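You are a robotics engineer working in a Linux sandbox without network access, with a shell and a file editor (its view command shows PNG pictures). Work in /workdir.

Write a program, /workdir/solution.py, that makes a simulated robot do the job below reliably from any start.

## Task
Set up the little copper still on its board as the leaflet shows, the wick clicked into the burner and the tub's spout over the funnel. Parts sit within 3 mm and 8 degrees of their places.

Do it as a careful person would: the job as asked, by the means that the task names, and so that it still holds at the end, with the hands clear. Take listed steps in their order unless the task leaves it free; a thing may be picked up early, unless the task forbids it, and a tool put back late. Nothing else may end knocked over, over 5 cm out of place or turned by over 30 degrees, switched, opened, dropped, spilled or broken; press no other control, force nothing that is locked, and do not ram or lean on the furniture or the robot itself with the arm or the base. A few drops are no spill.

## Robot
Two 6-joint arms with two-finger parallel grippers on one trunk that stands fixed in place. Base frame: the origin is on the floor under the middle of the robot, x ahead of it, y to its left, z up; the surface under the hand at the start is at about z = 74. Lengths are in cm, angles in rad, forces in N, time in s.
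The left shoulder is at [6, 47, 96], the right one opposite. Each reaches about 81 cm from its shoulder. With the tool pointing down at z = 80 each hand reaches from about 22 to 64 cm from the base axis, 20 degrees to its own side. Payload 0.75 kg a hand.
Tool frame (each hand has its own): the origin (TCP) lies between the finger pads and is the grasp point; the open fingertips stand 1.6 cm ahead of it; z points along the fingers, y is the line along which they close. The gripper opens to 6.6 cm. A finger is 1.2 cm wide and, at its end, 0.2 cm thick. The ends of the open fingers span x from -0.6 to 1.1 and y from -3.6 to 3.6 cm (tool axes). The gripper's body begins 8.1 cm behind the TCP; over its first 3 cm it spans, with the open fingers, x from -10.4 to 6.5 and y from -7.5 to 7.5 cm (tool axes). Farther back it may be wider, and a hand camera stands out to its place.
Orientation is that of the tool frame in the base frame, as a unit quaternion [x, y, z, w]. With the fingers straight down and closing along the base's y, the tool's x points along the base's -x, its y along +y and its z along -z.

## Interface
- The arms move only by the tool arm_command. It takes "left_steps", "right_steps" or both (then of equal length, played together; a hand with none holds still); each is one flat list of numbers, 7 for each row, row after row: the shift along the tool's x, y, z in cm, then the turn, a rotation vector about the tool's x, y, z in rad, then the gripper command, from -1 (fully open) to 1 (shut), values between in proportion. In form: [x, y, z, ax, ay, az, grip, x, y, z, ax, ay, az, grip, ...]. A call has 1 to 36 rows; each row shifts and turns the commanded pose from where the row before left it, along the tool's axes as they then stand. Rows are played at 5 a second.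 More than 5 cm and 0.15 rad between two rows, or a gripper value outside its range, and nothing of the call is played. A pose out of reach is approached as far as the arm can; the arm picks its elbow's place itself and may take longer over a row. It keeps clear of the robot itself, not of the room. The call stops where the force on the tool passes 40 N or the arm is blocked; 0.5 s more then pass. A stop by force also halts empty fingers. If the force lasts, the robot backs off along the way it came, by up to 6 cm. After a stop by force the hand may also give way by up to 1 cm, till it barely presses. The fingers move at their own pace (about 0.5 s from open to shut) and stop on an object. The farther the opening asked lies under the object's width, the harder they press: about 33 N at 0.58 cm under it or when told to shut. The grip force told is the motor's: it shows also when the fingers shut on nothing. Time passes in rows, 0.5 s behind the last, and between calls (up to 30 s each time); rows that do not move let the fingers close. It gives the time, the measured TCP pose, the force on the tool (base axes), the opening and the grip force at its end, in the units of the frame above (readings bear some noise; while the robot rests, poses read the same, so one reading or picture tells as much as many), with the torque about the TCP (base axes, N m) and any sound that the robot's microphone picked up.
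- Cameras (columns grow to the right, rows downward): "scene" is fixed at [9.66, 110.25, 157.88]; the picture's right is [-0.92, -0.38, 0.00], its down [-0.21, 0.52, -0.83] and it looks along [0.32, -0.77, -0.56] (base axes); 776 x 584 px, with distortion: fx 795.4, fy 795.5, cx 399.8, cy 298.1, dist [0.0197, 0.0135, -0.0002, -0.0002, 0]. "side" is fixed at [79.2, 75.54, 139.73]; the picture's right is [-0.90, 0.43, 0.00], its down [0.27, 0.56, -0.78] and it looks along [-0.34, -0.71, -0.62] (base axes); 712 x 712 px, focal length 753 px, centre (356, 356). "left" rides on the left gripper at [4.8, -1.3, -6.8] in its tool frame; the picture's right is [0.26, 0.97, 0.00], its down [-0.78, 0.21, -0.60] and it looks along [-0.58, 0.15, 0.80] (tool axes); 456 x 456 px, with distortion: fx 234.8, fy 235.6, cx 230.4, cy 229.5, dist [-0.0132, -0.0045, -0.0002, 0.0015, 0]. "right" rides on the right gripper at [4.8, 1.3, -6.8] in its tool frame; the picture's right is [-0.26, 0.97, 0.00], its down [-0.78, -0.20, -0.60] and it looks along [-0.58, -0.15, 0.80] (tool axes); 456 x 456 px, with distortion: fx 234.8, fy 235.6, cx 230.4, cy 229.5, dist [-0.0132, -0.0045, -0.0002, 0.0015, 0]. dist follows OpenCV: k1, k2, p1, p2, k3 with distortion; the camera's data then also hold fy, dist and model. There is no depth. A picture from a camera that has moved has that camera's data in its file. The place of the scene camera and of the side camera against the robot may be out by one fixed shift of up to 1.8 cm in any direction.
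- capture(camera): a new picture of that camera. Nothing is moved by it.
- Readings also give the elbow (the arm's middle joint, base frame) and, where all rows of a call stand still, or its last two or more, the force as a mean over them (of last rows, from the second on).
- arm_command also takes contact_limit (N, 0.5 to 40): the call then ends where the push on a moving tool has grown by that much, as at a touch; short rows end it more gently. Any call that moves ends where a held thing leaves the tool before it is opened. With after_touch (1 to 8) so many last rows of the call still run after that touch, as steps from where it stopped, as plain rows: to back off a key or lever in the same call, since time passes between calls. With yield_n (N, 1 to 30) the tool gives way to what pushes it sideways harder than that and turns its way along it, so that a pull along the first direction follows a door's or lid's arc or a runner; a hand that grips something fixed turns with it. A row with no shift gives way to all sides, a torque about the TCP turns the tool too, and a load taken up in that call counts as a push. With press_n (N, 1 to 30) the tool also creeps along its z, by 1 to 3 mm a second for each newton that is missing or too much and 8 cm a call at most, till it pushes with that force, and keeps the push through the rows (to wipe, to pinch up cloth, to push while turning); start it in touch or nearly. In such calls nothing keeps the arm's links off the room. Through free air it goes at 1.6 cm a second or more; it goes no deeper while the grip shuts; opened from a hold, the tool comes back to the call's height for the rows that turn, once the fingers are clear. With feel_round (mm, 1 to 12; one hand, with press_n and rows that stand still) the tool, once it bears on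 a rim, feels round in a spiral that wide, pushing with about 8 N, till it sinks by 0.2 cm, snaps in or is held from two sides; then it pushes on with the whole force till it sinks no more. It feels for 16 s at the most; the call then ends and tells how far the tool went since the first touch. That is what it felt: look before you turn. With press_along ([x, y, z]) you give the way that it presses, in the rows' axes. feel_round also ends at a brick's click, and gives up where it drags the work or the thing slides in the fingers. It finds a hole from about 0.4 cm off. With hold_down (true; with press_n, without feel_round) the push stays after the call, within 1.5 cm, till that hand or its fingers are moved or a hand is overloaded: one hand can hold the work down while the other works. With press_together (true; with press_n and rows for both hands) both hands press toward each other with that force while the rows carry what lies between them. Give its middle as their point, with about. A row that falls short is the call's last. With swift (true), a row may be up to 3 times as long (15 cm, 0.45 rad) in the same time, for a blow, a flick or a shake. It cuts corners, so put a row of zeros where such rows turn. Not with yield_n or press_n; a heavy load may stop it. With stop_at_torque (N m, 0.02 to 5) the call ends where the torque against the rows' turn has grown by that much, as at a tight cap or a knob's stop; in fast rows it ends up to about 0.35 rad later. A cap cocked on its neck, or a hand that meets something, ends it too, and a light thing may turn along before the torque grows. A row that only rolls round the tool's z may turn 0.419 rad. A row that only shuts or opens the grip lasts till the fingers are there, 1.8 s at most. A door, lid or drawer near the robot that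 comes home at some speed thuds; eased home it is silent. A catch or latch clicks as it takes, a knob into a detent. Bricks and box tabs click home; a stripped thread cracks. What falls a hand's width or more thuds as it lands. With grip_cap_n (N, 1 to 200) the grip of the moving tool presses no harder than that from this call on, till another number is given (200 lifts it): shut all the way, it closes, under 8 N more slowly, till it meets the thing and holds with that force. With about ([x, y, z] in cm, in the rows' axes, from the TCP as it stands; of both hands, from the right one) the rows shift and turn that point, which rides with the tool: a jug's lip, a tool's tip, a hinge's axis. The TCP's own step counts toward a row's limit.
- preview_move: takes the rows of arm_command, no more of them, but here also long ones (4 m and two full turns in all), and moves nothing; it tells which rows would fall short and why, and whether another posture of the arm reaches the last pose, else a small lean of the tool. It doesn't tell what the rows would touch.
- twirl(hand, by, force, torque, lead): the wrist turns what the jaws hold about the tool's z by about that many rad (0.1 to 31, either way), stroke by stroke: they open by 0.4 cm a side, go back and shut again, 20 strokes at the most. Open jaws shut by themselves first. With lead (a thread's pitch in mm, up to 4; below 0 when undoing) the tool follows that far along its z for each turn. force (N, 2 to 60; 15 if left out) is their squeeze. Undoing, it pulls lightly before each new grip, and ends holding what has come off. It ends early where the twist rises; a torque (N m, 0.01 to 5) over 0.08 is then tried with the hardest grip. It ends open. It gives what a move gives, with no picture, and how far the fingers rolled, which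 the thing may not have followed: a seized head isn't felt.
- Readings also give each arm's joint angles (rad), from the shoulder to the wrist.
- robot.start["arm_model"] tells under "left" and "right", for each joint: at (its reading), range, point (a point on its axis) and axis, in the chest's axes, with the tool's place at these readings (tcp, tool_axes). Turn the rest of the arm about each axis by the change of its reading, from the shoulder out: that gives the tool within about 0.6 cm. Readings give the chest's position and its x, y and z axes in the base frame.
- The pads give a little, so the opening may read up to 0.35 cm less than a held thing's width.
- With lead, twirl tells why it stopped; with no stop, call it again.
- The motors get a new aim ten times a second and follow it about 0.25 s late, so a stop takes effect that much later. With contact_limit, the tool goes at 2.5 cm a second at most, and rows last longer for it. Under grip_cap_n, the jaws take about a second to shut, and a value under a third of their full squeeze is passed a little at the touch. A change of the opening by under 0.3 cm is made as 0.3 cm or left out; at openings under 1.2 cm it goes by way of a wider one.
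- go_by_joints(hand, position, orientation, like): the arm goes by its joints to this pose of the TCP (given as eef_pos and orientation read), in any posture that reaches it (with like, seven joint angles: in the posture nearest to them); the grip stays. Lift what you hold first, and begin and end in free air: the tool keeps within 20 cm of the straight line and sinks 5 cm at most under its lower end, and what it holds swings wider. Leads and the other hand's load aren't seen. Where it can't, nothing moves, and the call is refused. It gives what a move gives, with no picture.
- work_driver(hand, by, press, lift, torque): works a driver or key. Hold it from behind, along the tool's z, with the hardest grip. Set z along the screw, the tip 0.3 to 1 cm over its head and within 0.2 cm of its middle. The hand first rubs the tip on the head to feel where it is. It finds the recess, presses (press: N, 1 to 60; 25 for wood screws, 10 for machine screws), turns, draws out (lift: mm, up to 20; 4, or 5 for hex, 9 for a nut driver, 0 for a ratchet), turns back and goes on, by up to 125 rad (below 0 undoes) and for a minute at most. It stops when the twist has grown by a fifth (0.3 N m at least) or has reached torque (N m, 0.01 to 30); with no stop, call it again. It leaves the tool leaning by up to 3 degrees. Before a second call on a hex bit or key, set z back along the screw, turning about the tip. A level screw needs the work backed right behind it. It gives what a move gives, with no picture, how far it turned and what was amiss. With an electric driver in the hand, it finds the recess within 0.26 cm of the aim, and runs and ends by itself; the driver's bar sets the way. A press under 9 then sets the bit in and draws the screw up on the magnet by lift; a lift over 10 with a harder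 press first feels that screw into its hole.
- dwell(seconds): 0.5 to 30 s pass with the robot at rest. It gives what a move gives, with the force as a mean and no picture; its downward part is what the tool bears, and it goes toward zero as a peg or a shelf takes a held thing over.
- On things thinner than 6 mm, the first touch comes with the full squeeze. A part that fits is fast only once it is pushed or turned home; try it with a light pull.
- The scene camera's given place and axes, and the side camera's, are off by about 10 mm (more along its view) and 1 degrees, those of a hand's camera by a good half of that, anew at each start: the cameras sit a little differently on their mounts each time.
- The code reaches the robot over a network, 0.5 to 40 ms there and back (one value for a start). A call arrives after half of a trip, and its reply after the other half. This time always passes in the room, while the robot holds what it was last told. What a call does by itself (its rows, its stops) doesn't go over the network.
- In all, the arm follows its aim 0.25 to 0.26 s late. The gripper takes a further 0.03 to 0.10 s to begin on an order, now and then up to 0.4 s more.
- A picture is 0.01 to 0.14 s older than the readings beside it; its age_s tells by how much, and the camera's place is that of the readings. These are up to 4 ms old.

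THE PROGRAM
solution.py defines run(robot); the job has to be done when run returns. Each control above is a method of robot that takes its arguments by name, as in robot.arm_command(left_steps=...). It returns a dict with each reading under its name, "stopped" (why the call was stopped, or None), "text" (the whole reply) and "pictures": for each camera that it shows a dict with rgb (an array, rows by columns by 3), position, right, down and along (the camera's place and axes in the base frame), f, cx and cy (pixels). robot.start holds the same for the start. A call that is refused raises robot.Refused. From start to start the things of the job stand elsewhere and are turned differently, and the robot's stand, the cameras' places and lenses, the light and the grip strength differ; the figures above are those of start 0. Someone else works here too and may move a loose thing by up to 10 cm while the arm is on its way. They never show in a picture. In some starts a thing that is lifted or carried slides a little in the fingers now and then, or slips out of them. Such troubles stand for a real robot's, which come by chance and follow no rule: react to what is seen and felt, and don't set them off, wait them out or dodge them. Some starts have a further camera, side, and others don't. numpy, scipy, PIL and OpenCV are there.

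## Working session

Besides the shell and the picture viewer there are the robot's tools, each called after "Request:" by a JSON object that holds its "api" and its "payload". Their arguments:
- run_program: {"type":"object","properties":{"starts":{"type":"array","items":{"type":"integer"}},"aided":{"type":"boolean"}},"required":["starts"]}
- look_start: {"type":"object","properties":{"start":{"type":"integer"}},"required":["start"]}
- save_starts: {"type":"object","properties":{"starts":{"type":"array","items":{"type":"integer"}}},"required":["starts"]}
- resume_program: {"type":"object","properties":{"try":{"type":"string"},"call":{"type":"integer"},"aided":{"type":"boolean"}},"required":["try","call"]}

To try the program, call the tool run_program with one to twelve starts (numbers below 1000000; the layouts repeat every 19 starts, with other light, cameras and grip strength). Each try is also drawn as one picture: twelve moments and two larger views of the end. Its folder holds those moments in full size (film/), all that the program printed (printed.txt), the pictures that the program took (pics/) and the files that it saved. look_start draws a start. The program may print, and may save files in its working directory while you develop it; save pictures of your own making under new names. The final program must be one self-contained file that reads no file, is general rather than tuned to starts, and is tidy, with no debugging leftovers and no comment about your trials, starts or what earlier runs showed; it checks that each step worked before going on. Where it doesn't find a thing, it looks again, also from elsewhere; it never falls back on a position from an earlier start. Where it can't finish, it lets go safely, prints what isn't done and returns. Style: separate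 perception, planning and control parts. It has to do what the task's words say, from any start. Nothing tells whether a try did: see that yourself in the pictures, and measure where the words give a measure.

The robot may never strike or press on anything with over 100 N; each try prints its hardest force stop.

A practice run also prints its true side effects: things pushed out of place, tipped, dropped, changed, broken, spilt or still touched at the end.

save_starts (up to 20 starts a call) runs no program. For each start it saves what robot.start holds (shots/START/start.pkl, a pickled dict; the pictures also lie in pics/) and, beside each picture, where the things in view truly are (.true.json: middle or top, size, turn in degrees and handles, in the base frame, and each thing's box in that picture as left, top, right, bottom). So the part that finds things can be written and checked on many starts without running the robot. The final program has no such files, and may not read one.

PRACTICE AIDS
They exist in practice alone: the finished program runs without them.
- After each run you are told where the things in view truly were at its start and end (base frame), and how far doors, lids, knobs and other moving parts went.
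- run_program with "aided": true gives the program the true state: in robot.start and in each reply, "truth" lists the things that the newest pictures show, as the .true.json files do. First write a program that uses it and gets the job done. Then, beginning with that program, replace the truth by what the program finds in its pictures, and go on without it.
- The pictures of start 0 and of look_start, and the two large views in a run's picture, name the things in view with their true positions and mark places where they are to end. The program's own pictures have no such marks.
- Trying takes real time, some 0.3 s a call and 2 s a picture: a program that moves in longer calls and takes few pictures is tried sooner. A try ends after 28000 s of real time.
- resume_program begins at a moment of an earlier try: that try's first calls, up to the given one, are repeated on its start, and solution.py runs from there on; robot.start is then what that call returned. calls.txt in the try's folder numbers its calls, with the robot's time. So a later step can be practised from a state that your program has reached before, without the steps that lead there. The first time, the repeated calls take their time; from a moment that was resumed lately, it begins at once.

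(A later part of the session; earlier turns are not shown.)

```bash
cd /workdir && cat src/g_finder.py src/m_job.py
```

```text
# =====================================================================================
# Perception: finding a thing whose pose is unknown, first by its colours, then by its edges
# =====================================================================================


class Sought:
    """A thing with whatever rides on it, and about a hundred spots on it with their paints."""

    def __init__(self, belief, name):
        self.names = [name] + [other for other in belief.things() if other != name and belief.root(other) == name]
        self.shape = list(SHAPES[name])
        for rider in self.names[1:]:
            self.shape += placed(SHAPES[rider], inverse(belief.pose(name)) @ belief.pose(rider))
        spacings = np.array([0.3 + solid.reach / 20 for solid in self.shape])
        skins = [skin_of([solid], spacing) for solid, spacing in zip(self.shape, spacings)]
        areas = [len(skin) for skin in skins] * spacings ** 2
        dice = np.random.default_rng(0)
        spots = [(point, solid.paint) for solid, skin, share in zip(self.shape, skins, areas / areas.sum())
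                 for point in dice.permutation(skin)[:int(min(7, 50 / len(skins)) + 80 * share)]]
        self.spots, self.paints = (np.array(column) for column in zip(*spots))
        self.middle = self.spots.mean(0)
        self.extent = np.linalg.norm(self.spots - self.middle, axis=1).mean()


@cache
def resting_poses(name):
    """The ways in which a part may stand or lie on the table: one for each side of its profile's hull.

    A lying tub rolls until its spout touches the table.
    """
    hull = ConvexHull(skin_of(SHAPES[name], 0.2)[:, 1:].round(1))
    long = np.linalg.norm(np.diff(hull.points[hull.simplices], axis=1), axis=-1)[:, 0] > 0.7
    tilts = wrap(-np.pi / 2 - heading(hull.equations[long]))
    tilts = thinned((tilts if name in KEYED else np.abs(tilts))[:, None], 0.2)[:, 0]
    return on_table(name, rot_about(0, tilts) @ rot_z(-0.46 * np.sin(tilts) * (name == "tub")))


def on_table(name, turns):
    return pose(np.outer(TABLE - (skin_of(SHAPES[name], 0.3) @ turns[:, 2].T).min(0), UP), turns)


class Clues:
    """What a picture's colours show that the known things do not explain."""

    def __init__(self, belief, picture, sought):
        belief.recall(picture)
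        self.picture, self.sought, self.view = picture, sought, belief.pose((picture.side, "camera"))
        solids = belief.solids(skip=[(picture.side, "palm")])
        eye, (columns, rows) = self.view[:3, 3], picture.size // 4
        rays = picture.rays(self.view, grid(np.arange(rows), np.arange(columns))[:, ::-1] * 4 + 1.5)
        depth, which = cast(solids, eye, rays)
        ground = (eye + rays * (eye[2] - TABLE) / np.maximum(-rays[:, 2:], 1e-3))[:, :2]
        outside = ((ground < TABLE_SPAN[0]) | (ground > TABLE_SPAN[1])).any(1)
        depth[outside & ~picture.table_top[::2, ::2].ravel()] = 0

        def widened(values):
            wide = cv2.dilate(values.reshape(rows, columns).astype(np.float32), np.ones((3, 3)))
            return cv2.resize(wide, picture.tints.shape[1::-1], interpolation=cv2.INTER_NEAREST)

        self.depth = -widened(-np.minimum(depth, 1e3))
        shown = np.array([solid.paint for solid, _ in solids] + ["table"])[which]
        explained = np.maximum(picture.paints["table"], np.max(list(picture.paints.values()), axis=0) - 4)
        for paint in set(shown):
            explained = np.maximum(explained, np.where(widened(shown == paint), picture.paints[paint], -9))
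        kinds, self.kind = np.unique(sought.paints, return_inverse=True)
        gains = [cv2.GaussianBlur(np.clip((picture.paints[paint] - explained) / 3, -1, 1), (0, 0), 0.6)
                 for paint in kinds]
        self.main = gains[self.kind[0]]
        gains = [gain if paint == "table" else np.maximum(gain, np.minimum(self.main, 0.4))
                 for gain, paint in zip(gains, kinds)]
        window = (int(2.2 * sought.extent * picture.focal[0] / (eye[2] - TABLE)) | 1,) * 2
        self.gains = np.array([gain - gain.clip(0) * cv2.blur(gain.clip(0), window) for gain in gains])

    def guesses(self, rests, count, dice):
        """Poses that put some spot of the thing onto a pixel of its main paint."""
        pixels = np.argwhere((self.gains[self.kind[0]] > 0.3) & (self.depth > 8))[:, ::-1] * 2 + 0.5
        if not len(pixels):
            return np.zeros((0, 4, 4))
        rays = self.picture.rays(self.view, dice.choice(pixels, count))
        poses = pose(rotation=rot_z(dice.uniform(0, 2 * np.pi, count))) @ dice.choice(rests, count)
        spots = apply(poses, dice.choice(self.sought.spots, (count, 1)))[:, 0]
        return shifted(poses, self.view[:3, 3] + rays * (spots[:, 2:] - self.view[2, 3]) / rays[:, 2:] - spots)

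    def _pixels(self, points):
        """Where points lie in the picture at half size, and whether they are in plain view."""
        pixels = self.picture.project(self.view, points)
        x, y = np.moveaxis(np.clip(pixels, 0, self.picture.size - 1).astype(int) // 2, -1, 0)
        in_front = np.linalg.norm(points - self.view[:3, 3], axis=-1) < self.depth[y, x] + 1
        return x, y, self.picture.holds(pixels) & in_front

    def weigh(self, poses):
        """For each pose: the mean gain of the thing's spots, and the share of them in plain view."""
        x, y, plain = self._pixels(apply(poses, self.sought.spots))
        return np.array([(self.gains[self.kind, y, x] * plain).mean(-1), plain.mean(-1)])

    def wrong_face(self, place):
        """How clearly the top's middle speaks against the thing: the dial is white, the funnel's hollow is dull."""
        sign = {"thermometer": 1, "funnel": -1}.get(self.sought.names[0], 0)
        points = apply(place, grid((-0.7, 0, 0.7), (-0.7, 0, 0.7), [3.2]))
        x, y, plain = self._pixels(points)
        if place[2, 2] < 0.9 or not plain.all() or unit(self.view[:3, 3] - points[4])[2] < 0.4:
            return 0.0
        return np.clip(sign * (0.55 - np.median(self.picture.tints[y, x, 2])) / 0.15, 0, 1)

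    def spill(self, place):
        """The share of the thing's outline beyond which its paint goes on."""
        outline = Outline(self.picture, self.view, {None: (self.sought.shape, place)}, [None])
        pixels = outline.pixels + 2.9 * outline.normals
        if not len(pixels):
            return 0.0
        solids = [(solid, place @ solid.place) for solid in self.sought.shape]
        x, y = pixels.T.astype(int) // 2
        counted = (cast(solids, self.view[:3, 3], self.picture.rays(self.view, pixels))[1] < 0) & (self.depth[y, x] > 8)
        return (self.main[y, x] > 0.3)[counted].sum() / (counted.sum() + 3)


@dataclass
class Find:
    """A pose that was checked against the pictures, and the belief that follows if it is taken."""
    mark: float
    place: np.ndarray
    spread: tuple
    belief: Belief
    spout_seen: bool


class Finder:
    """Looks for one thing in some pictures; with nearby, only around the place where it was last seen."""

    STANDING = (0.8, 0.8, 0.01, 0.002, 0.002, 0.1)
    LYING = (0.5, 0.5, 0.03, 0.015, 0.015, 0.3)
    LOOSE = (0.5, 0.5, 0.5, 0.3, 0.3, 0.3)
    HINTED = (0.3, 0.3, 0.1, 0.03, 0.03, 0.05)

    def __init__(self, belief, pictures, name, nearby=False):
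        self.name, self.pictures, self.sought, self.nearby = name, pictures, Sought(belief, name), nearby
        self.belief, self.dice = belief, np.random.default_rng(0)
        self.clues = self._clues(belief, [])

    def _clues(self, belief, known):
        belief = belief.branch()
        belief.shape.update({name: [] for name in self.sought.names} | {self.name: known})
        if self.name not in belief.value:
            belief.forget(self.name)
        return [Clues(belief, picture, self.sought) for picture in self.pictures]

    def _fill(self, poses):
        gain, plain = sum(clues.weigh(poses) for clues in self.clues)
        return gain / (plain + 0.5)

    def _distinct(self, poses, spacing, count):
        """The best of the poses that lie at least spacing apart."""
        fills = self._fill(poses)
        poses = poses[np.argsort(-fills)[:(fills > -0.1).sum()]]
        centres = apply(poses, self.sought.middle[None])[:, 0]
        return poses[np.isin(centres[:, 0], thinned(centres, spacing)[:count, 0])][:count]

    def _in_leaflet(self, poses, half_width):
        """Whether the thing would lie in or behind the leaflet, whose print and corners look like many things."""
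        if self.name == "leaflet" or "leaflet" not in self.belief.shape:
            return np.zeros(len(poses), bool)
        across, behind, _ = apply(inverse(self.belief.pose("leaflet")) @ poses, self.sought.middle[None])[:, 0].T
        return (behind > -1.3) & (np.abs(across) < half_width)

    def finds(self, rests, spread, count=5):
        """The few poses that suit the colours best, each checked."""
        poses = np.vstack([clues.guesses(rests, 2400 // len(self.clues), self.dice) for clues in self.clues])
        possible = ((poses[:, :2, 3] > (23, -64)) & (poses[:, :2, 3] < (76, 74))).all(1) & ~self._in_leaflet(poses, 26)
        if self.nearby:
            possible &= np.linalg.norm(poses[:, :2, 3] - self.belief.pose(self.name)[:2, 3], axis=1) < 14
        best = self._distinct(poses[possible], 1.5, 2 * count)
        if not len(best):
            return []
        free, size, middle = spread == self.LOOSE, self.sought.extent, self.sought.middle
        for scale in np.geomspace(0.3 * size, 0.15, 6):
            steps = self.dice.normal(size=(len(best), 40, 6)) * scale * [1, 1, free, free / size, free / size, 1 / size]
            steps[:, :8] = np.outer(np.arange(8) * np.pi / 4, np.eye(6)[5])
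            trials = nudged((best @ pose(middle)).repeat(40, 0), steps.reshape(-1, 6)) @ pose(-middle)
            best = trials.reshape(-1, 40, 4, 4)[np.arange(len(best)), self._fill(trials).reshape(-1, 40).argmax(1)]
        return [self.check(place, spread) for place in self._distinct(best, 1.0, count)]

    def check(self, place, spread):
        """Fits a pose to the edges in the clearest pictures."""
        belief = self.belief.branch()
        belief.add_thing(self.name, place, spread)
        plain = np.array([clues.weigh(place[None])[1, 0] for clues in self.clues])
        marks, weights, spout_seen = [0.0], [4], False
        for index in np.argsort(-plain)[:min(4, (plain > 0.2).sum())]:
            clues = self.clues[index]
            belief.recall(clues.picture)
            fit = Fit(belief, clues.picture, self.sought.names)
            fit.commit()
            spout_seen |= fit.scores.get("spout", 0) > 0.8
            seen = clues.view @ inverse(belief.pose((clues.picture.side, "camera"))) @ belief.pose(self.name)
            gain, share = clues.weigh(seen[None])[:, 0]
            if fit.scores:
                marks.append(np.mean(list(fit.scores.values())) + 0.3 * gain / (share + 0.01)
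                             - 0.5 * clues.spill(seen) - 0.3 * clues.wrong_face(seen))
                weights.append(share * min(fit.outline.contour.sum(), 50))
        mark = np.average(marks, weights=weights) - 0.05 * (spread == self.LOOSE) - self._oddness(belief)
        return Find(mark, belief.pose(self.name), spread, belief, spout_seen)

    def _oddness(self, belief):
        """What speaks against a part's pose: it has tipped, is in the leaflet, the board or the holder, or floats."""
        if self.name not in SEATS:
            return 0.0
        place = belief.pose(self.name)
        points = apply(place, self.sought.spots)
        height = points[:, 2].min() - TABLE
        gaps = {name: distance_to(SHAPES[name], apply(inverse(belief.pose(name)), points)).min()
                for name in belief.things()
                if name in ("board", "holder") or (height > 0.4 and name not in (*self.sought.names, "leaflet"))}
        sunk = -min(gaps.get("board", 0), gaps.get("holder", 0))
        tipped = 0.08 * (abs(place[2, 2]) > 0.2) if self.name == "wick" else 0.06 * (not upright(place))
        return (tipped + 0.3 * self._in_leaflet(place[None], 22.5)[0]
                + np.clip(0.5 * sunk - 0.06, 0, 0.13) + np.clip(0.3 * min([height, *gaps.values()]) - 0.12, 0, 0.2))

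    def attitudes(self, middle):
        """Checks every way of lying with the thing's middle at a point, on the table or on something low."""
        rests = resting_poses(self.name)
        poses = [pose(rotation=rot_z(turn)) @ rest for rest in rests
                 for turn in np.arange(0, 6.2, 0.63 if abs(rest[2, 2]) < 0.98 else 7)]
        shifts = middle - apply(np.array(poses), self.sought.middle[None])[:, 0]
        finds = [self.check(shifted(place, shift * (1, 1, 0)), self.LYING) for place, shift in zip(poses, shifts)]
        finds += [self.check(shifted(place, shift), self.LOOSE)
                  for place, shift in zip(poses, shifts) if shift[2] > 0.4]
        best = max(finds, key=lambda other: other.mark)
        return [best, self.check(best.place, self.LOOSE)]

    def all_finds(self, hints, tipped):
        """Standing anywhere, at the hinted poses and, if it may have tipped, lying anywhere."""
        finds = self.finds(pose(TABLE * UP)[None], self.STANDING) + [self.check(place, self.HINTED) for place in hints]
        if self.name == "wick" or (tipped and self.name in SEATS):
            anyhow = on_table(self.name, Rotation.random(200, random_state=0).as_matrix())
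            finds += self.finds(resting_poses(self.name), self.LYING, 3)
            finds += self.finds(shifted(anyhow, np.outer(np.linspace(0, 1.5, 200), UP)), self.LOOSE, 3)
            finds.sort(key=lambda find: -find.mark)
            middles = apply(np.array([find.place for find in finds]).reshape(-1, 4, 4), self.sought.middle[None])[:, 0]
            for middle in thinned(middles, 2 + self.sought.extent)[:2] if finds else ():
                finds += self.attitudes(middle)
        return finds

    def best_turn(self, find):
        """With the thing's main solid taken as known, its other solids tell how it is turned."""
        middle = pose(apply(find.place, self.sought.shape[0].middle))
        poses = middle @ pose(rotation=rot_z(np.arange(0, 360, 3) * DEG)) @ inverse(middle) @ find.place
        gain, plain = sum(clues.weigh(poses) for clues in self._clues(find.belief, self.sought.shape[:1]))
        fills = gain / (plain.max() + 0.5)
        peaks = fills - np.median([np.roll(fills, shift) for shift in range(-7, 8)], axis=0)
        finds = {index: self.check(poses[index], find.spread) for index in {0, 60, fills.argmax(), peaks.argmax()}}
        return finds[max(finds, key=lambda index: finds[index].mark + fills[index] + 0.3 * finds[index].spout_seen)]


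def find_things(belief, pictures, hints, tipped=False, nearby=False):
    """Finds things that look alike, each in a place of its own, and tells the belief; returns their marks.

    hints lists the things, each with the poses at which it is likely to be. The tub counts only with its spout.
    """
    names = list(hints)
    finders = [Finder(belief, pictures, name, nearby) for name in names]
    choices = [finder.all_finds(hints[finder.name], tipped) for finder in finders]
    spots = [[pose((*find.place[:2, 3], TABLE)) for find in finds if find.mark > 0.85] for finds in choices]
    for index, (finder, finds) in enumerate(zip(finders, choices)):
        finds += [finder.check(spot, Finder.STANDING) for spot in sum(spots[:index] + spots[index + 1:], [])]
        choices[index] = sorted([find for find in finds if find.mark > 0.4], key=lambda find: -find.mark)[:12] + [None]

    def worth(choice):
        finds = [find for find in choice if find]
        return sum(find.mark for find in finds) - sum(np.linalg.norm(a.place[:3, 3] - b.place[:3, 3]) < 3
                                                      for a, b in combinations(finds, 2))

    marks = {}
    for name, find in zip(names, max(product(*choices), key=worth)):
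        find = find and Finder(belief, pictures, name).best_turn(find)
        if find and find.mark > 0.7:
            belief.adopt(find.belief)
            if name != "tub" or find.spout_seen:
                marks[name] = find.mark
    return marks


def find_table(belief, pictures):
    """The table's edges, as lines round the places that most pictures with a free view of them show as bare table."""
    xs, ys, belief = np.arange(18.0, 76), np.arange(-56.0, 68), belief.branch()
    spots = grid(xs, ys, [TABLE])
    votes = np.zeros(len(spots))
    for picture in pictures:
        belief.recall(picture)
        view = belief.pose((picture.side, "camera"))
        pixels, rays = picture.project(view, spots), spots - view[:3, 3]
        plain = picture.holds(pixels) & (unit(rays)[:, 2] < -0.5)
        plain[plain] = np.isinf(cast(belief.solids(skip=[(picture.side, "palm")]), view[:3, 3], unit(rays[plain]))[0])
        x, y = pixels[plain].T.astype(int) // 2
        votes[plain] += np.where(picture.paints["table"][y, x] > 0, 1, -1.5)
    bare = cv2.morphologyEx((votes > 0).astype(np.uint8).reshape(len(xs), -1), cv2.MORPH_OPEN, np.ones((5, 5)))
    if bare.sum() < 1000:
        raise Trouble("the table's top was not seen well")
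    return ConvexHull(spots[bare.ravel() > 0, :2]).equations

# =====================================================================================
# The job
# =====================================================================================

SEARCH_ORDER = [(name,) for name in ("board", "holder", "leaflet", "boiler", "tub", "trivet", "pillar", "coil",
                                     "helmet", "burner", "flask")] + [ALIKE, ("wick",)]


def worked(action, *arguments):
    """Tells whether an action went well. No fault may end the program, since a hand may still hold a part."""
    try:
        action(*arguments)
    except Exception as fault:
        print("A step did not work:", fault)
        return False
    return True


class Job:
    """Seats the parts in the leaflet's order; todo lists those that are still to come."""

    MOST_STEPS, MOST_TROUBLES = 80, 16

    def __init__(self, robot):
        self.rig = Rig(robot)
        self.belief, self.handler = self.rig.belief, Handler(self.rig)
        self.todo, self.stocked, self.silent_presses = list(SEATS), False, 0

    def take_stock(self):
        """Finds everything from above; the wick is so small that it gets a closer look afterwards."""
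        self.belief.add_thing("holder", pose())
        self.belief.add_thing("pipe", IN_HOLDER["pipe"], (0.08, 0.08, 0.05, 0.015, 0.01, 0.01), "holder")
        pictures = self.rig.survey(self.rig.new_survey())
        for side in SIDES:
            if calibrate(self.belief, [picture for picture in pictures if picture.side == side]) < 0.8:
                raise Trouble(f"the {side} camera does not show its fingers clearly")
        for names in SEARCH_ORDER:
            self.rig.doubted.update(self.rig.search(pictures, names))
        self.rig.doubted.add("wick")
        self.belief.table_edges = find_table(self.belief, pictures)
        self.stocked = True

    def review(self):
        """Takes a closer look at the part last done, and at the next one's base, if they look wrong."""
        done = [name for name in SEATS if name not in self.todo and name != "wick"]
        for name in done:
            if name in self.rig.doubted and name in (done[-1], SEATS[self.todo[0]].base):
                if self.rig.still_there(name) and sits_on(self.belief, name, SEATS[name]):
                    self.rig.doubted.discard(name)
                else:
                    self.belief.hand_over(name, None)
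                    self.rig.doubted.add(name)
                    self.todo.insert(0, name)

    def step(self):
        """Does the next thing that is due, whatever has happened before."""
        rig, belief, handler = self.rig, self.belief, self.handler
        for side in SIDES:
            handler.recover(side)
        lost = rig.find_lost(("board", "holder", "leaflet"))
        self.review()
        lost += rig.find_lost(self.todo)
        name = self.todo[0]
        for side in SIDES:
            if rig.held(side):
                return handler.place(name, SEATS[name]) if lost and rig.held(side) == name else self.put_down(side)
        if sits_on(belief, name, SEATS[name]):
            handler.settle(name, SEATS[name])
            if name == "wick":
                self.click_wick()
            self.todo.remove(name)
        else:
            try:
                move = plan_move(belief, self.todo)
            except Trouble:
                rig.doubted.add(name)
                raise
            failed = belief.failed_grips.get(move.name, ())
            belief.failed_grips[move.name] = (*failed, move.column.tool)
            if move.how != "carried":
                return (handler.drag if move.how == "dragged" else handler.roll)(move.column, move.seat)
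            handler.pick(move.column)
            handler.place(move.name, move.seat)
            belief.failed_grips[move.name] = failed

    def put_down(self, side):
        """Sets a held part down on a free place; failing that, it is lowered by touch."""
        name = self.rig.held(side)
        try:
            self.handler.place(name, plan_refuge(self.belief, name, self.handler.holds[side]))
        except Trouble:
            if self.rig.held(side):
                self.handler.give_up(name)
            raise

    def click_wick(self):
        if not self.handler.press_wick():
            self.silent_presses += 1
            if self.silent_presses < 3:
                raise Trouble("the wick has not clicked")
            print("Not sure: the wick was pressed hard, but no click was heard")

    def inspect(self):
        """Looks the finished still over from both ends."""
        watched, right = ["boiler", "helmet", "flask", "funnel", "tub", "pipe", "thermometer"], {}
        for target in ("thermometer", "funnel"):
            for side in islice(self.rig.vantages(target, 26), 1):
                for name, score in self.rig.look([side], watched).items():
                    in_place = score >= 0.5 and (name not in SEATS or sits_on(self.belief, name, SEATS[name]))
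                    right[name] = in_place or right.get(name, False)
        for name in watched + ["spout"]:
            if not right.get(name, True):
                print(f"Not sure: the {name} does not seem to be in its place any more")

    def clear_hands(self):
        """Sets down what the hands still hold, and takes them away."""
        for side in SIDES:
            if self.rig.held(side):
                worked(self.put_down, side)
            worked(self.handler.recover, side)
        for side in SIDES * 2:
            worked(self.rig.park, side)

    def run(self):
        troubles = 0
        for _ in range(self.MOST_STEPS):
            if not self.todo or troubles > self.MOST_TROUBLES:
                break
            troubles += not worked(self.step if self.stocked else self.take_stock)
        if not self.todo:
            worked(self.inspect)
        self.clear_hands()
        print("Not done: " + ", ".join(self.todo) if self.todo else "The still is set up.")


def run(robot):
    Job(robot).run()
```

```bash
cd /workdir && cat dev/harness.py dev/build.sh; cat src/k_rig.py src/f_tracker.py; sed -n 298,322p src/i_plans.py
```

```text
import os
os.environ['OMP_NUM_THREADS']='1'; os.environ['OPENBLAS_NUM_THREADS']='1'
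exec(open('/workdir/dev/util.py').read())
import traceback,functools
cv2.setNumThreads(1)
np.set_printoptions(precision=2,suppress=True,linewidth=200)
import resource
def rss(): return resource.getrusage(resource.RUSAGE_SELF).ru_maxrss//1024
LOGF=None; G=dict(n=0,t=0.,truth={},t0=time.time(),depth=0,pic=0)
def log(*a):
    global LOGF
    if LOGF is None: LOGF=open('log.txt','w'); os.makedirs('looks',exist_ok=True)
    print('%6.1f c%d'%(G['t'],G['n']),' '*G['depth'],*a,file=LOGF,flush=True)
class Spy:
    def __init__(s,r): s.r=r; s.start=r.start; s.Refused=r.Refused
    def __getattr__(s,k):
        f=getattr(s.r,k)
        def g(**kw):
            out=f(**kw); G['n']+=1; G['t']=out.get('time_s',G['t'])
            if k=='capture' and out.get('truth'): G['truth']=truth_poses(out['truth'])
            if out.get('stopped') or 'sound' in out.get('text','').lower() or 'heard' in out.get('text','').lower(): log('REPLY',k,out.get('stopped'),[l for l in out['text'].split('\n') if 'sound' in l.lower() or 'heard' in l.lower()])
            G['last']=out if k!='capture' else G.get('last')
            return out
        return g
def short(a):
    if isinstance(a,Column): return '%s col(%s %s lean%d b%d rise%.1f)'%(a.site.name,a.side,a.tool[:3,3],angle_between(-a.tool[:3,2],UP)/DEG,heading(-a.tool[:3,0])/DEG,a.site.rise)
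    if isinstance(a,Seat): return 'seat(%s %s)'%(a.base,a.place[:3,3] if a.base is None else '')
    if isinstance(a,np.ndarray): return str(a) if a.size<=6 else '..'
    if isinstance(a,list) and a and not isinstance(a[0],str): return '..'
    if isinstance(a,float): return '%.2f'%a
    return str(a)[:60]
def trace(cls,*names):
    for n in names:
        def mk(f,n):
            def g(s,*a,**k):
                log(n,*map(short,a)); G['depth']+=1
                try: return f(s,*a,**k)
                except Trouble as e: log('TROUBLE in',n,e); raise
                finally: G['depth']-=1
            return g
        if hasattr(cls,n): setattr(cls,n,mk(getattr(cls,n),n))
trace(Handler,'drag','roll','pick','place','insert','release','press_wick','give_up'); trace(Rig,'park','survey','find_again','take_view','still_there'); trace(Job,'inspect')
_track=track
def track(B,pics,watched):
    G['pic']+=1; i=G['pic']; B0=B.branch(); sc=_track(B,pics,watched)
    pickle.dump(({k:v for k,v in B0.__dict__.items() if k!='shape'}|dict(shape=list(B0.shape)),[(pic.side,pic.arms,dict(rgb=cv2.imencode('.png',pic.rgb)[1],f=pic.focal[0],fy=pic.focal[1],cx=pic.centre[0],cy=pic.centre[1],dist=pic.dist,position=pic.told[:3,3],right=pic.told[:3,0],down=pic.told[:3,1],along=pic.told[:3,2])) for pic in pics],watched,B.value,B.parent,G['truth']),open('looks/%03d.pkl'%i,'wb')) if not G.get('light') else None
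    w=watched[0] if watched else None; extra=''
    if w in SEATS and B.parent.get(w) in SIDES:
        extra='inhand %s'%difference(B.value[w],B0.value[w])[:3]
    elif w in B.value: extra='moved %s'%difference(B.pose(w),B0.pose(w))[:3]
    log('L%d %s %s=%d'%(i,''.join(p.side[0] for p in pics),w,100*sc.get(w,-.01)),extra,'|',' '.join('%s%d'%(n[:3],100*v) for n,v in sc.items() if n!=w),'w%.2f'%pics[-1].arms[pics[-1].side][1])
    return sc
for _n in ('steer','lower'):
    def mk(f,n):
        def g(s,name,seat,sides,goal,**k):
            f(s,name,seat,sides,goal,**k); side=s.belief.parent[name]; T=G['truth']; tr=''
            if name in T and seat.base in T and name not in('pipe','wick'): tr='true %s'%(apply(T[seat.base],seat.place[:3,3])-T[name][:3,3]+goal)
            log(n,'h%.2f lack %s tilt %s doubt %.2f'%(goal[2],s.lacking(name,seat,goal),(seat_error(s.belief,name,seat)[3:]/DEG).round(1),s.belief.doubt(name,seat.base)),tr,'F',np.array(s.rig.arms[side].reply[side+'_contact_force']).round())
        return g
    setattr(Handler,_n,mk(getattr(Handler,_n),_n))
_open=Handler.set_opening
def so(s,side,o,*a):
    _open(s,side,o,*a); log('opening %.2f -> %.2f'%(o,s.rig.arms[side].width))
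Handler.set_opening=so
_settle=Handler.settle
def se(s,name,seat): log('settle',name,seat_error(s.belief,name,seat)*[1,1,1,57,57,57]); return _settle(s,name,seat)
Handler.settle=se
_ft=find_things
def find_things(B,pics,names,**k):
    t=time.process_time(); m=_ft(B,pics,names,**k)
    log('found',list(names),len(pics),{n:(round(float(v),2),B.pose(n)[:3,3].round(1).tolist(),int(angle_between(B.pose(n)[:3,2],UP)/DEG),int(heading(B.pose(n)[:3,0 if upright(B.pose(n)) else 2])/DEG)) for n,v in m.items()},'%.1fs'%(time.process_time()-t)); return m
def dump_state(job):
    B=job.belief; r=job.rig
    S=dict(B={k:v for k,v in B.__dict__.items() if k!='shape'}|dict(shape=list(B.shape)),mounts=r.mounts,holds={s:h.__dict__ for s,h in job.handler.holds.items()},doubted=r.doubted,job={k:v for k,v in job.__dict__.items() if k not in('rig','belief','handler','take_stock','step')},
        arms={s:{k:v for k,v in a.__dict__.items() if k not in('robot','reply','linkage')} for s,a in r.arms.items()})
    pickle.dump(S,open('state_%d.pkl'%G['n'],'wb')); log('STATE',G['n'],job.todo[:1],'MB',rss())
_step=Job.step
def step_(s): dump_state(s); return _step(s)
Job.step=step_
def resumed(robot,path):
    S=pickle.load(open('/workdir/runs/'+path,'rb')); G['n']=int(path.split('_')[-1][:-4])
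    class Quiet:
        start=dict(robot.start); Refused=robot.Refused
    job=Job.__new__(Job); job.__dict__.update(S['job']); rig=job.rig=Rig.__new__(Rig); B=job.belief=rig.belief=Belief(); B.__dict__=S['B']
    B.shape={n:SHAPES[n] if n in SHAPES else FINGERS[n[1]] for n in B.shape}
    B.__dict__.setdefault('table_edges',np.array([(-1,0,28.5 if int(path.split('/')[0].split('start')[1])%19 in (0,13,16) else 24.5),(1,0,-75),(0,-1,-50),(0,1,-66.)]))
    rig.times_sought=Counter(); rig.robot,rig.mounts,rig.doubted,rig.searches,rig.arms=robot,S['mounts'],S['doubted'],1,{}
    for s,d in S['arms'].items():
        a=rig.arms[s]=Arm.__new__(Arm); a.aim_known=True; a.bias=np.zeros(3); a.__dict__.update(d); a.robot,a.linkage,a.reply=robot,Linkage.nominal(s),{s+'_contact_force':[0,0,0],s+'_eef_pos':robot.start.get(s+'_eef_pos',Linkage.nominal(s).tool(a.joints)[:3,3]-a.bias)}
    job.handler=Handler(rig); job.handler.holds={s:Hold(**h) for s,h in S['holds'].items()}
    _d=dump_state
    return job
def guarded(f):
    def run(robot):
        try: f(Spy(robot))
        except Exception: log(traceback.format_exc()); print(traceback.format_exc()[-300:])
        log('END real %.0f cpu %.0f'%(time.time()-G['t0'],time.process_time()),'MB',rss())
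    return run
_send=Arm.send; SENDS=[]
def send_(s,rows,**k):
    _send(s,rows,**k); r=s.reply
    SENDS.append((s.side,s.aim_joints,s.joints,np.array(r[s.side+'_contact_force']),np.array(r[s.side+'_ft_torque'])))
    if not G.get('light'): pickle.dump(SENDS,open('sends.pkl','wb'))
Arm.send=send_
_slide=Arm.slide
def slide_(s,shift,**k):
    _slide(s,shift,**k)
    if shift[2]==-0.34: log('push',s.reply[s.side+'_contact_force'],s.reply[s.side+'_eef_pos'])
Arm.slide=slide_
_look=Rig.look; SEEN={}
def look_(s,*a):
    r=_look(s,*a); SEEN.update(G['truth']); pickle.dump(SEEN,open('truth.pkl','wb')); return r
Rig.look=look_
INJECT=[]
_check=Handler.check_hold
def check_(s,name,sides,size):
    if name in INJECT:
        INJECT.remove(name); side=s.belief.parent[name]; log('INJECT',name)
        s.set_opening(side,min(6.6,s.holds[side].width+.5)); s.set_opening(side,0); raise Trouble('injected slip of the '+name)
    return _check(s,name,sides,size)
Handler.check_hold=check_
_worked=worked
def worked(action,*a):
    def g():
        try: action(*a)
        except Trouble: raise
        except Exception: log('FAULT',traceback.format_exc()); raise
    return _worked(g)
# bash dev/build.sh : the self-contained solution.py ; bash dev/build.sh dev : the logging stub
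cd /workdir
if [ "$1" = dev ]; then cat > solution.py <<'F'
exec(open('/workdir/dev/harness.py').read())
@guarded
def run(robot):
    job=Job(robot); job.MOST_TROUBLES=8
    job.run()
F
else python - <<'F'
import glob
parts=[open(f).read().strip('\n') for f in sorted(glob.glob('/workdir/src/*.py'))]
open('/workdir/solution.py','w').write('\n\n\n'.join(parts)+'\n')
F
fi

# =====================================================================================
# Control: both arms with their cameras, moving about and looking
# =====================================================================================

ALIKE = ("thermometer", "sieve", "funnel")


class Rig:
    """Keeps the belief in step with the arms; doubted lists the things that did not show where they should."""

    def __init__(self, robot):
        self.robot, self.belief, self.mounts = robot, Belief(), {}
        self.arms = {side: Arm(robot, side) for side in SIDES}
        self.doubted, self.searches, self.times_sought = set(), -1, Counter()
        for side, arm in self.arms.items():
            self.mounts[side] = inverse(arm.tool) @ Picture(side, robot.start["pictures"][side]).told
            self.belief.add_arm(side, arm.joints, self.mounts[side])
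            with self.moving(side):
                arm.restate_aim()

    @contextmanager
    def moving(self, side):
        """Lends out an arm, and tells the belief afterwards where it has got to."""
        try:
            yield self.arms[side]
        finally:
            self.belief.move_arm(side, self.arms[side].joints, self.arms[side].width)

    def held(self, side):
        return next((name for name in self.belief.things() if self.belief.parent[name] == side), None)

    def picture(self, side):
        picture = Picture(side, self.robot.capture(camera=side)["pictures"][side])
        with self.moving(side) as arm:
            arm.refine(picture.told @ inverse(self.mounts[side]))
        picture.arms = {name: (arm.joints, arm.width) for name, arm in self.arms.items()}
        return picture

    def look(self, sides, watched):
        """Updates the belief from these cameras; returns each thing's best score."""
        scores = track(self.belief, [self.picture(side) for side in sides], watched)
        self.doubted = {name for name in self.doubted | set(scores)
                        if scores.get(name, 0) < (SURE if name in self.doubted else 0.5)}
        return scores

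    def glide(self, side, tool, pace=0.5):
        """Moves the tool along a straight line, as far as the arm reaches."""
        linkage, start = self.belief.linkage(side), self.belief.pose(side)
        step = difference(tool, start)
        path = linkage.solve(nudged(start, np.linspace(0, step, int(np.linalg.norm(step) / 2.5) + 2)[1:]))
        path = list(takewhile(lambda joints: linkage.room(joints, eased=True) > -0.03, path))
        if path:
            with self.moving(side) as arm:
                arm.follow(path, pace)

    def rise(self, side, least=0.0):
        """Lifts a hand, and what it holds, straight up out of the things around it."""
        space, tool, width = Space(self.belief, side), self.belief.pose(side), self.arms[side].width
        heights = max(least, CRUISE - space.lowest(self.belief.joints[side][None], width)[0]) + np.arange(10)
        spare = space.clearance(space.linkage.solve(shifted(tool, np.outer(heights, UP))), width)
        height = heights[np.argmax(spare >= min(0.4, spare.max()))]
        if height > 0.8:
            self.glide(side, shifted(tool, height * UP))

    def travel(self, side, postures, opening=None):
        """Goes to the first of these postures; the other arm makes way if it is near any of them."""
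        other = other_side(side)
        self.rise(side)
        if Space(self.belief, side).crowded(postures, self.belief.joints[other]):
            self.park(other)
        try:
            self._route(side, postures[0], opening)
        except NoWay:
            self.park(other)
            self._get_through(side, postures[0], opening)

    def _route(self, side, goal, opening, berth=1.5, pace=0.7):
        space = Space(self.belief, side, [self.belief.joints[other_side(side)]])
        with self.moving(side) as arm:
            path = space.route(arm.joints, goal, max(arm.width, opening or 0), berth)
            if opening is not None:
                arm.grip = grip_for(opening)
            arm.follow(path, pace)

    def _get_through(self, side, goal, opening):
        """Takes a wide route if there is one, or else slowly a narrow one."""
        try:
            self._route(side, goal, opening)
        except NoWay:
            self._route(side, goal, opening, 0.3, 0.25)

    def park(self, side):
        linkage = self.arms[side].linkage
        joints = linkage.solve(pose((30, -40 * linkage.sign, 103), tool_axes(0, 0.1)))
        if effort(joints, self.arms[side].joints) > 0.05:
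            self.rise(side)
            self._get_through(side, joints, None)

    def take_view(self, side, target, subjects, **wishes):
        """Brings a free hand's camera to a view of a point; tells whether there is one."""
        busy = [self.belief.joints[other_side(side)], *wishes.pop("busy", [])]
        joints = None if self.held(side) else plan_view(self.belief, side, target, subjects, busy, **wishes)[1]
        if joints is None:
            return False
        try:
            self.rise(side)
            self._route(side, joints, OPEN)
        except NoWay:
            return False
        return True

    def new_survey(self):
        """Each search gets views of its own."""
        self.searches += 1
        return Survey(self.searches)

    def survey(self, plan, count=5):
        """Pictures of the table from above, by the free hands."""
        pictures = []
        for side in (side for side in SIDES if not self.held(side)):
            self.park(other_side(side))
            for _ in range(count):
                view = plan.next_view(self.belief, side)
                if view:
                    self.travel(side, view[0][None], view[1])
                    pictures.append(self.picture(side))
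                    plan.note(self.belief, side)
        return pictures

    def vantages(self, name, distance):
        """Brings a camera to one side of a thing, then to another; yields the hand whose camera is there.

        A thing that lies is seen from higher up, and broadside first, so that both its ends show.
        """
        place, count = self.belief.pose(name), 0
        target, (across, slope) = place[:3, 3], (None, 0.55) if upright(place) else (place[:3, 2], 0.9)
        sides = sorted(SIDES, key=lambda side: np.linalg.norm(Linkage.nominal(side).base[:3, 3] - target))
        for side in (sides[0], sides[0], sides[1], sides[1]):
            if count < 2 and not self.held(side):
                self.park(other_side(side))
                if self.take_view(side, target, [name], across=across, distance=distance, slope=slope):
                    across, count = target - self.belief.pose((side, "camera"))[:3, 3], count + 1
                    yield side

    def still_there(self, name):
        """Whether a closer look shows a thing about where it is believed to be."""
        return any(self.look([side], [name]).get(name, 0) > 0.6 for side in self.vantages(name, 20))

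    def search(self, pictures, names, **options):
        """Looks for things in earlier pictures; returns those that were not found."""
        found = find_things(self.belief, pictures, {name: likely_poses(self.belief, name) for name in names}, **options)
        for side, arm in self.arms.items():
            self.belief.move_arm(side, arm.joints, arm.width)
        self.doubted -= set(found)
        return [name for name in names if name not in found]

    def find_lost(self, names):
        """Finds those of these things again that are in doubt and stand on the table; returns them."""
        lost = [name for name in names if name in self.doubted and self.belief.parent.get(name) is None]
        for name in lost:
            self.find_again(name)
        return lost

    def find_near(self, name):
        """Looks for a thing where it was last seen, then around there; tells whether it was found."""
        pictures = []
        for distance in (16, 28):
            pictures += [self.picture(side) for side in self.vantages(name, distance)]
            if pictures and not self.search(pictures, [name], tipped=True, nearby=True):
                return True
        return False

    def find_again(self, name):
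        """Looks for a thing near its last place, then all over the table; if it lies, it gets a closer look.

        Every third search for the same thing begins with the whole table, in case the finds nearby were false.
        """
        self.times_sought[name] += 1
        if name in self.belief.shape and self.times_sought[name] % 3 and self.find_near(name):
            return
        plan = self.new_survey()
        for _ in range(2):
            if not self.search(self.survey(plan, 4), [name], tipped=True):
                if upright(self.belief.pose(name)) or self.find_near(name):
                    return
        self.doubted.add(name)
        raise Trouble(f"the {name} is not to be found")


class Fit:
    """Lays the edges of some bodies onto a picture's, as far as the belief's doubts allow.

    scores tells how well each body that shows fits, with the tub's spout as an entry of its own,
    and counts tells on how many points that rests.
    """

    NOISE = np.array([0.015, 0.015, 0.015, 0.002, 0.002, 0.002, 0.3])
    FEWEST = 12

    def __init__(self, belief, picture, names):
        self.belief, self.picture = belief, picture
        camera = (picture.side, "camera")
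        self.view = belief.pose(camera)
        self.bodies = {name: body for name, body in belief.bodies().items() if name != (picture.side, "palm")}
        self.names, self.scores, self.counts = list(names), {}, {}
        self.outline = self._outline(np.zeros(7 * len(names)))
        if len(self.outline.pixels) < self.FEWEST:
            return
        self.slopes = np.vstack([np.pad(belief.relative(name, camera), ((0, 1), (0, 0))) for name in names])
        self.noise = np.diag(np.tile(self.NOISE ** 2, len(names)))
        self.spread = self.slopes @ belief.cov @ self.slopes.T + self.noise
        self.steps = self._search()
        for blur in (2.2, 1.4, 0.9):
            self._refine(blur)
        points = {name: (self.outline.body == index) & self.outline.contour for index, name in enumerate(names)}
        if "tub" in points:
            points["spout"] = points["tub"] & (self.outline.solid > 0)
        for name, own in points.items():
            if own.sum() >= (8 if name == "spout" else self.FEWEST):
                self.scores[name], self.counts[name] = self.weight[own].mean() / 0.8, own.sum()
        if "wick" in self.scores:
            # Its steel mirrors the table, which hides some of its contour; so its creases count too.
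            creases = (self.outline.body == self.names.index("wick")) & ~self.outline.contour
            self.scores["wick"] += 0.05 + (self.weight[creases] - 0.35).sum() / self.counts["wick"]

    def _outline(self, steps):
        moved = {name: (self.bodies[name][0], nudged(self.bodies[name][1], step[:6]))
                 for name, step in zip(self.names, steps.reshape(-1, 7))}
        return Outline(self.picture, self.view, {**self.bodies, **moved}, self.names)

    def _search(self):
        """Tries many likely steps, then ever finer changes of the best ones."""
        outline, dice = self.outline, np.random.default_rng(0)
        values, vectors = np.linalg.eigh(self.spread)
        root = vectors * np.sqrt(np.maximum(values, 0))
        _, sizes, axes = np.linalg.svd(outline.rates @ root / np.sqrt(len(outline.rates)), full_matrices=False)
        if sizes[0] < 1.0:
            return np.zeros(len(root))
        root, sizes = root @ axes[sizes > 0.5].T, sizes[sizes > 0.5]
        some = dice.permutation(len(outline.pixels))[:250]
        moves = (outline.moves[some] @ root).reshape(-1, len(sizes)).T
        trials = 1.3 * dice.normal(size=(2000, len(sizes)))
        for radius in np.geomspace(np.clip(sizes[0] / 3, 1.5, 6), 0.8, 7):
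            pixels = outline.pixels[some] + (trials @ moves).reshape(len(trials), -1, 2)
            nearness = self.picture.edge_nearness(pixels, outline.normals[some], radius).mean(1)
            best = trials[np.argsort(0.5 * (trials ** 2).sum(1) - 70 * nearness)[:50]]
            trials = np.repeat(best, 12, axis=0)
            trials = np.r_[best, trials + np.minimum(0.7 * radius / sizes, 0.6) * dice.normal(size=trials.shape)]
        return root @ best[0]

    def _refine(self, blur):
        self.outline = self._outline(self.steps)
        where, worth = self.outline.candidates(round(2.5 * blur + 1))
        drawn = self.outline.rates @ (self.steps * np.tile([1, 1, 1, 1, 1, 1, 0], len(self.names)))
        for _ in range(4):
            target, self.weight = soft_match(where, worth, self.outline.rates @ self.steps - drawn, blur)
            self.target = target + drawn
            weights, pull = self._information(self.weight / blur ** 2)
            self.steps = self.spread @ np.linalg.solve(np.eye(len(pull)) + weights @ self.spread, pull)

    def _information(self, weight):
        weighted = self.outline.rates.T * weight
        return weighted @ self.outline.rates, weighted @ self.target

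    def commit(self, least=0.6):
        """Teaches the belief what the bodies show that fit well enough."""
        good = [index for index, name in enumerate(self.names) if self.scores.get(name, 0) >= least]
        if good:
            weight = self.weight * np.isin(self.outline.body, good)
            self.belief.learn(self.slopes, self.noise, *self._information(weight))


SURE = 0.7
JOLT = np.array([1, 1, 1, 0.25, 0.25, 0.25])


def jolt(belief, name, size):
    """Allows for a thing having moved by about size; what it rests on keeps it from sinking."""
    slant, freedom = abs(belief.pose(name)[2, 2]), np.ones(6)
    if belief.parent[name] in SHAPES:
        freedom = (1, 1, 0.15, 0.5, 0.5, 1)
    elif belief.parent[name] is None and not 0.04 < slant < 0.998:
        freedom = (1, 1, 0, 0, 0, 0.4 if slant > 0.5 else 2)
    belief.shake(name, size * JOLT * freedom)


def fit_in_turn(belief, pictures, names):
    """Teaches the belief what each of the pictures shows of a group of things."""
    fits = []
    for picture in pictures:
        fits.append(Fit(belief, picture, names))
        fits[-1].commit(SURE)
    return fits


def agreement(fits, name):
    """A thing's mean score over the pictures that show it, the tub's with its spout's; 1 if none does."""
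    shown = [(fit.scores[key], min(fit.counts[key], 80)) for fit in fits
             for key in [name] + ["spout"] * (name == "tub") if key in fit.scores]
    return np.average(np.array(shown)[:, 0], weights=np.array(shown)[:, 1]) if shown else 1.0


def track(belief, pictures, watched):
    """Follows the things near the cameras, group by group; returns the best score of each that shows.

    The watched things come last, and are also sought farther from where they are believed to be.
    """
    groups, scores = {}, {}
    for name in belief.things():
        nearest = min(np.linalg.norm(belief.pose(name)[:3, 3] - picture.told[:3, 3]) for picture in pictures)
        if name != "leaflet" and nearest < 42:
            groups.setdefault(belief.root(name), []).append(name)
    for names in sorted(groups.values(), key=lambda names: (any(name in watched for name in names), -len(names))):
        best = fit_in_turn(belief.branch(), pictures, names)
        for name, size in product([name for name in names if name in watched], (0.25, 0.9)):
            to_beat = max(agreement(best, name) + 0.07 + 0.05 * size, SURE)
            if to_beat < 0.96:
                trial = belief.branch()
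                jolt(trial, name, size)
                clearest_first = [fit.picture for fit in sorted(best, key=lambda fit: -fit.counts.get(name, 0))]
                fits = fit_in_turn(trial, clearest_first, names)
                if agreement(fits, name) > to_beat and any(name in fit.scores for fit in fits):
                    best = fits
        belief.adopt(best[0].belief)
        for fit in best:
            scores.update({name: max(score, scores.get(name, 0)) for name, score in fit.scores.items()})
    return scores


def calibrate(belief, pictures):
    """Learns from the fingers in a hand's pictures how its camera sits; returns how well they fit in the end."""
    camera, fingers = (pictures[0].side, "camera"), [(pictures[0].side, sign) for sign in FINGERS]

    def attempt(shift):
        trial, marks = belief.branch(), []
        trial.value[camera] = shifted(belief.value[camera], shift)
        for picture in pictures:
            trial.recall(picture)
            fit = Fit(trial, picture, fingers)
            marks.append(min(fit.scores.get(finger, 0) for finger in fingers))
            if marks[-1] > SURE:
                fit.commit()
        return np.mean(marks), trial

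    best = (0.0, belief)
    for shift in sorted(grid(*[np.linspace(-1.5, 1.5, 5)] * 3), key=np.linalg.norm)[:117]:
        best = max(best, attempt(shift), key=lambda pair: pair[0])
        if best[0] > 0.9:
            break
    again = attempt(best[1].value[camera][:3, 3] - belief.value[camera][:3, 3])
    mark, trial = again if again[0] > best[0] - 0.02 else best
    belief.adopt(trial)
    return mark
    steady = [] if blind else standing_seats(*where) + lying_seats(*where)
    for seat in steady + table_seats(*where, belief.pose(name)):
        with suppress(Trouble):
            plan_drop(belief, name, hold, seat)
            return seat
    raise Trouble(f"there is no place to set the {name} down")


@dataclass
class Move:
    """A part is met at the foot of a column, and carried, dragged or rolled to a seat."""
    name: str
    column: Column
    seat: Seat
    how: str = "carried"


def present_site(belief, name):
    """Where a part is now; a small one that lies awkwardly is taken anyhow."""
    site = Site(belief, name, belief.pose(name))
    if name in ANYHOW and site.least_cost > (3 if name == "wick" else 2 * FAIR_COST) and not upright(site.place):
        return Site(belief, name, site.place, hold=ANYHOW[name])
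    return site
```

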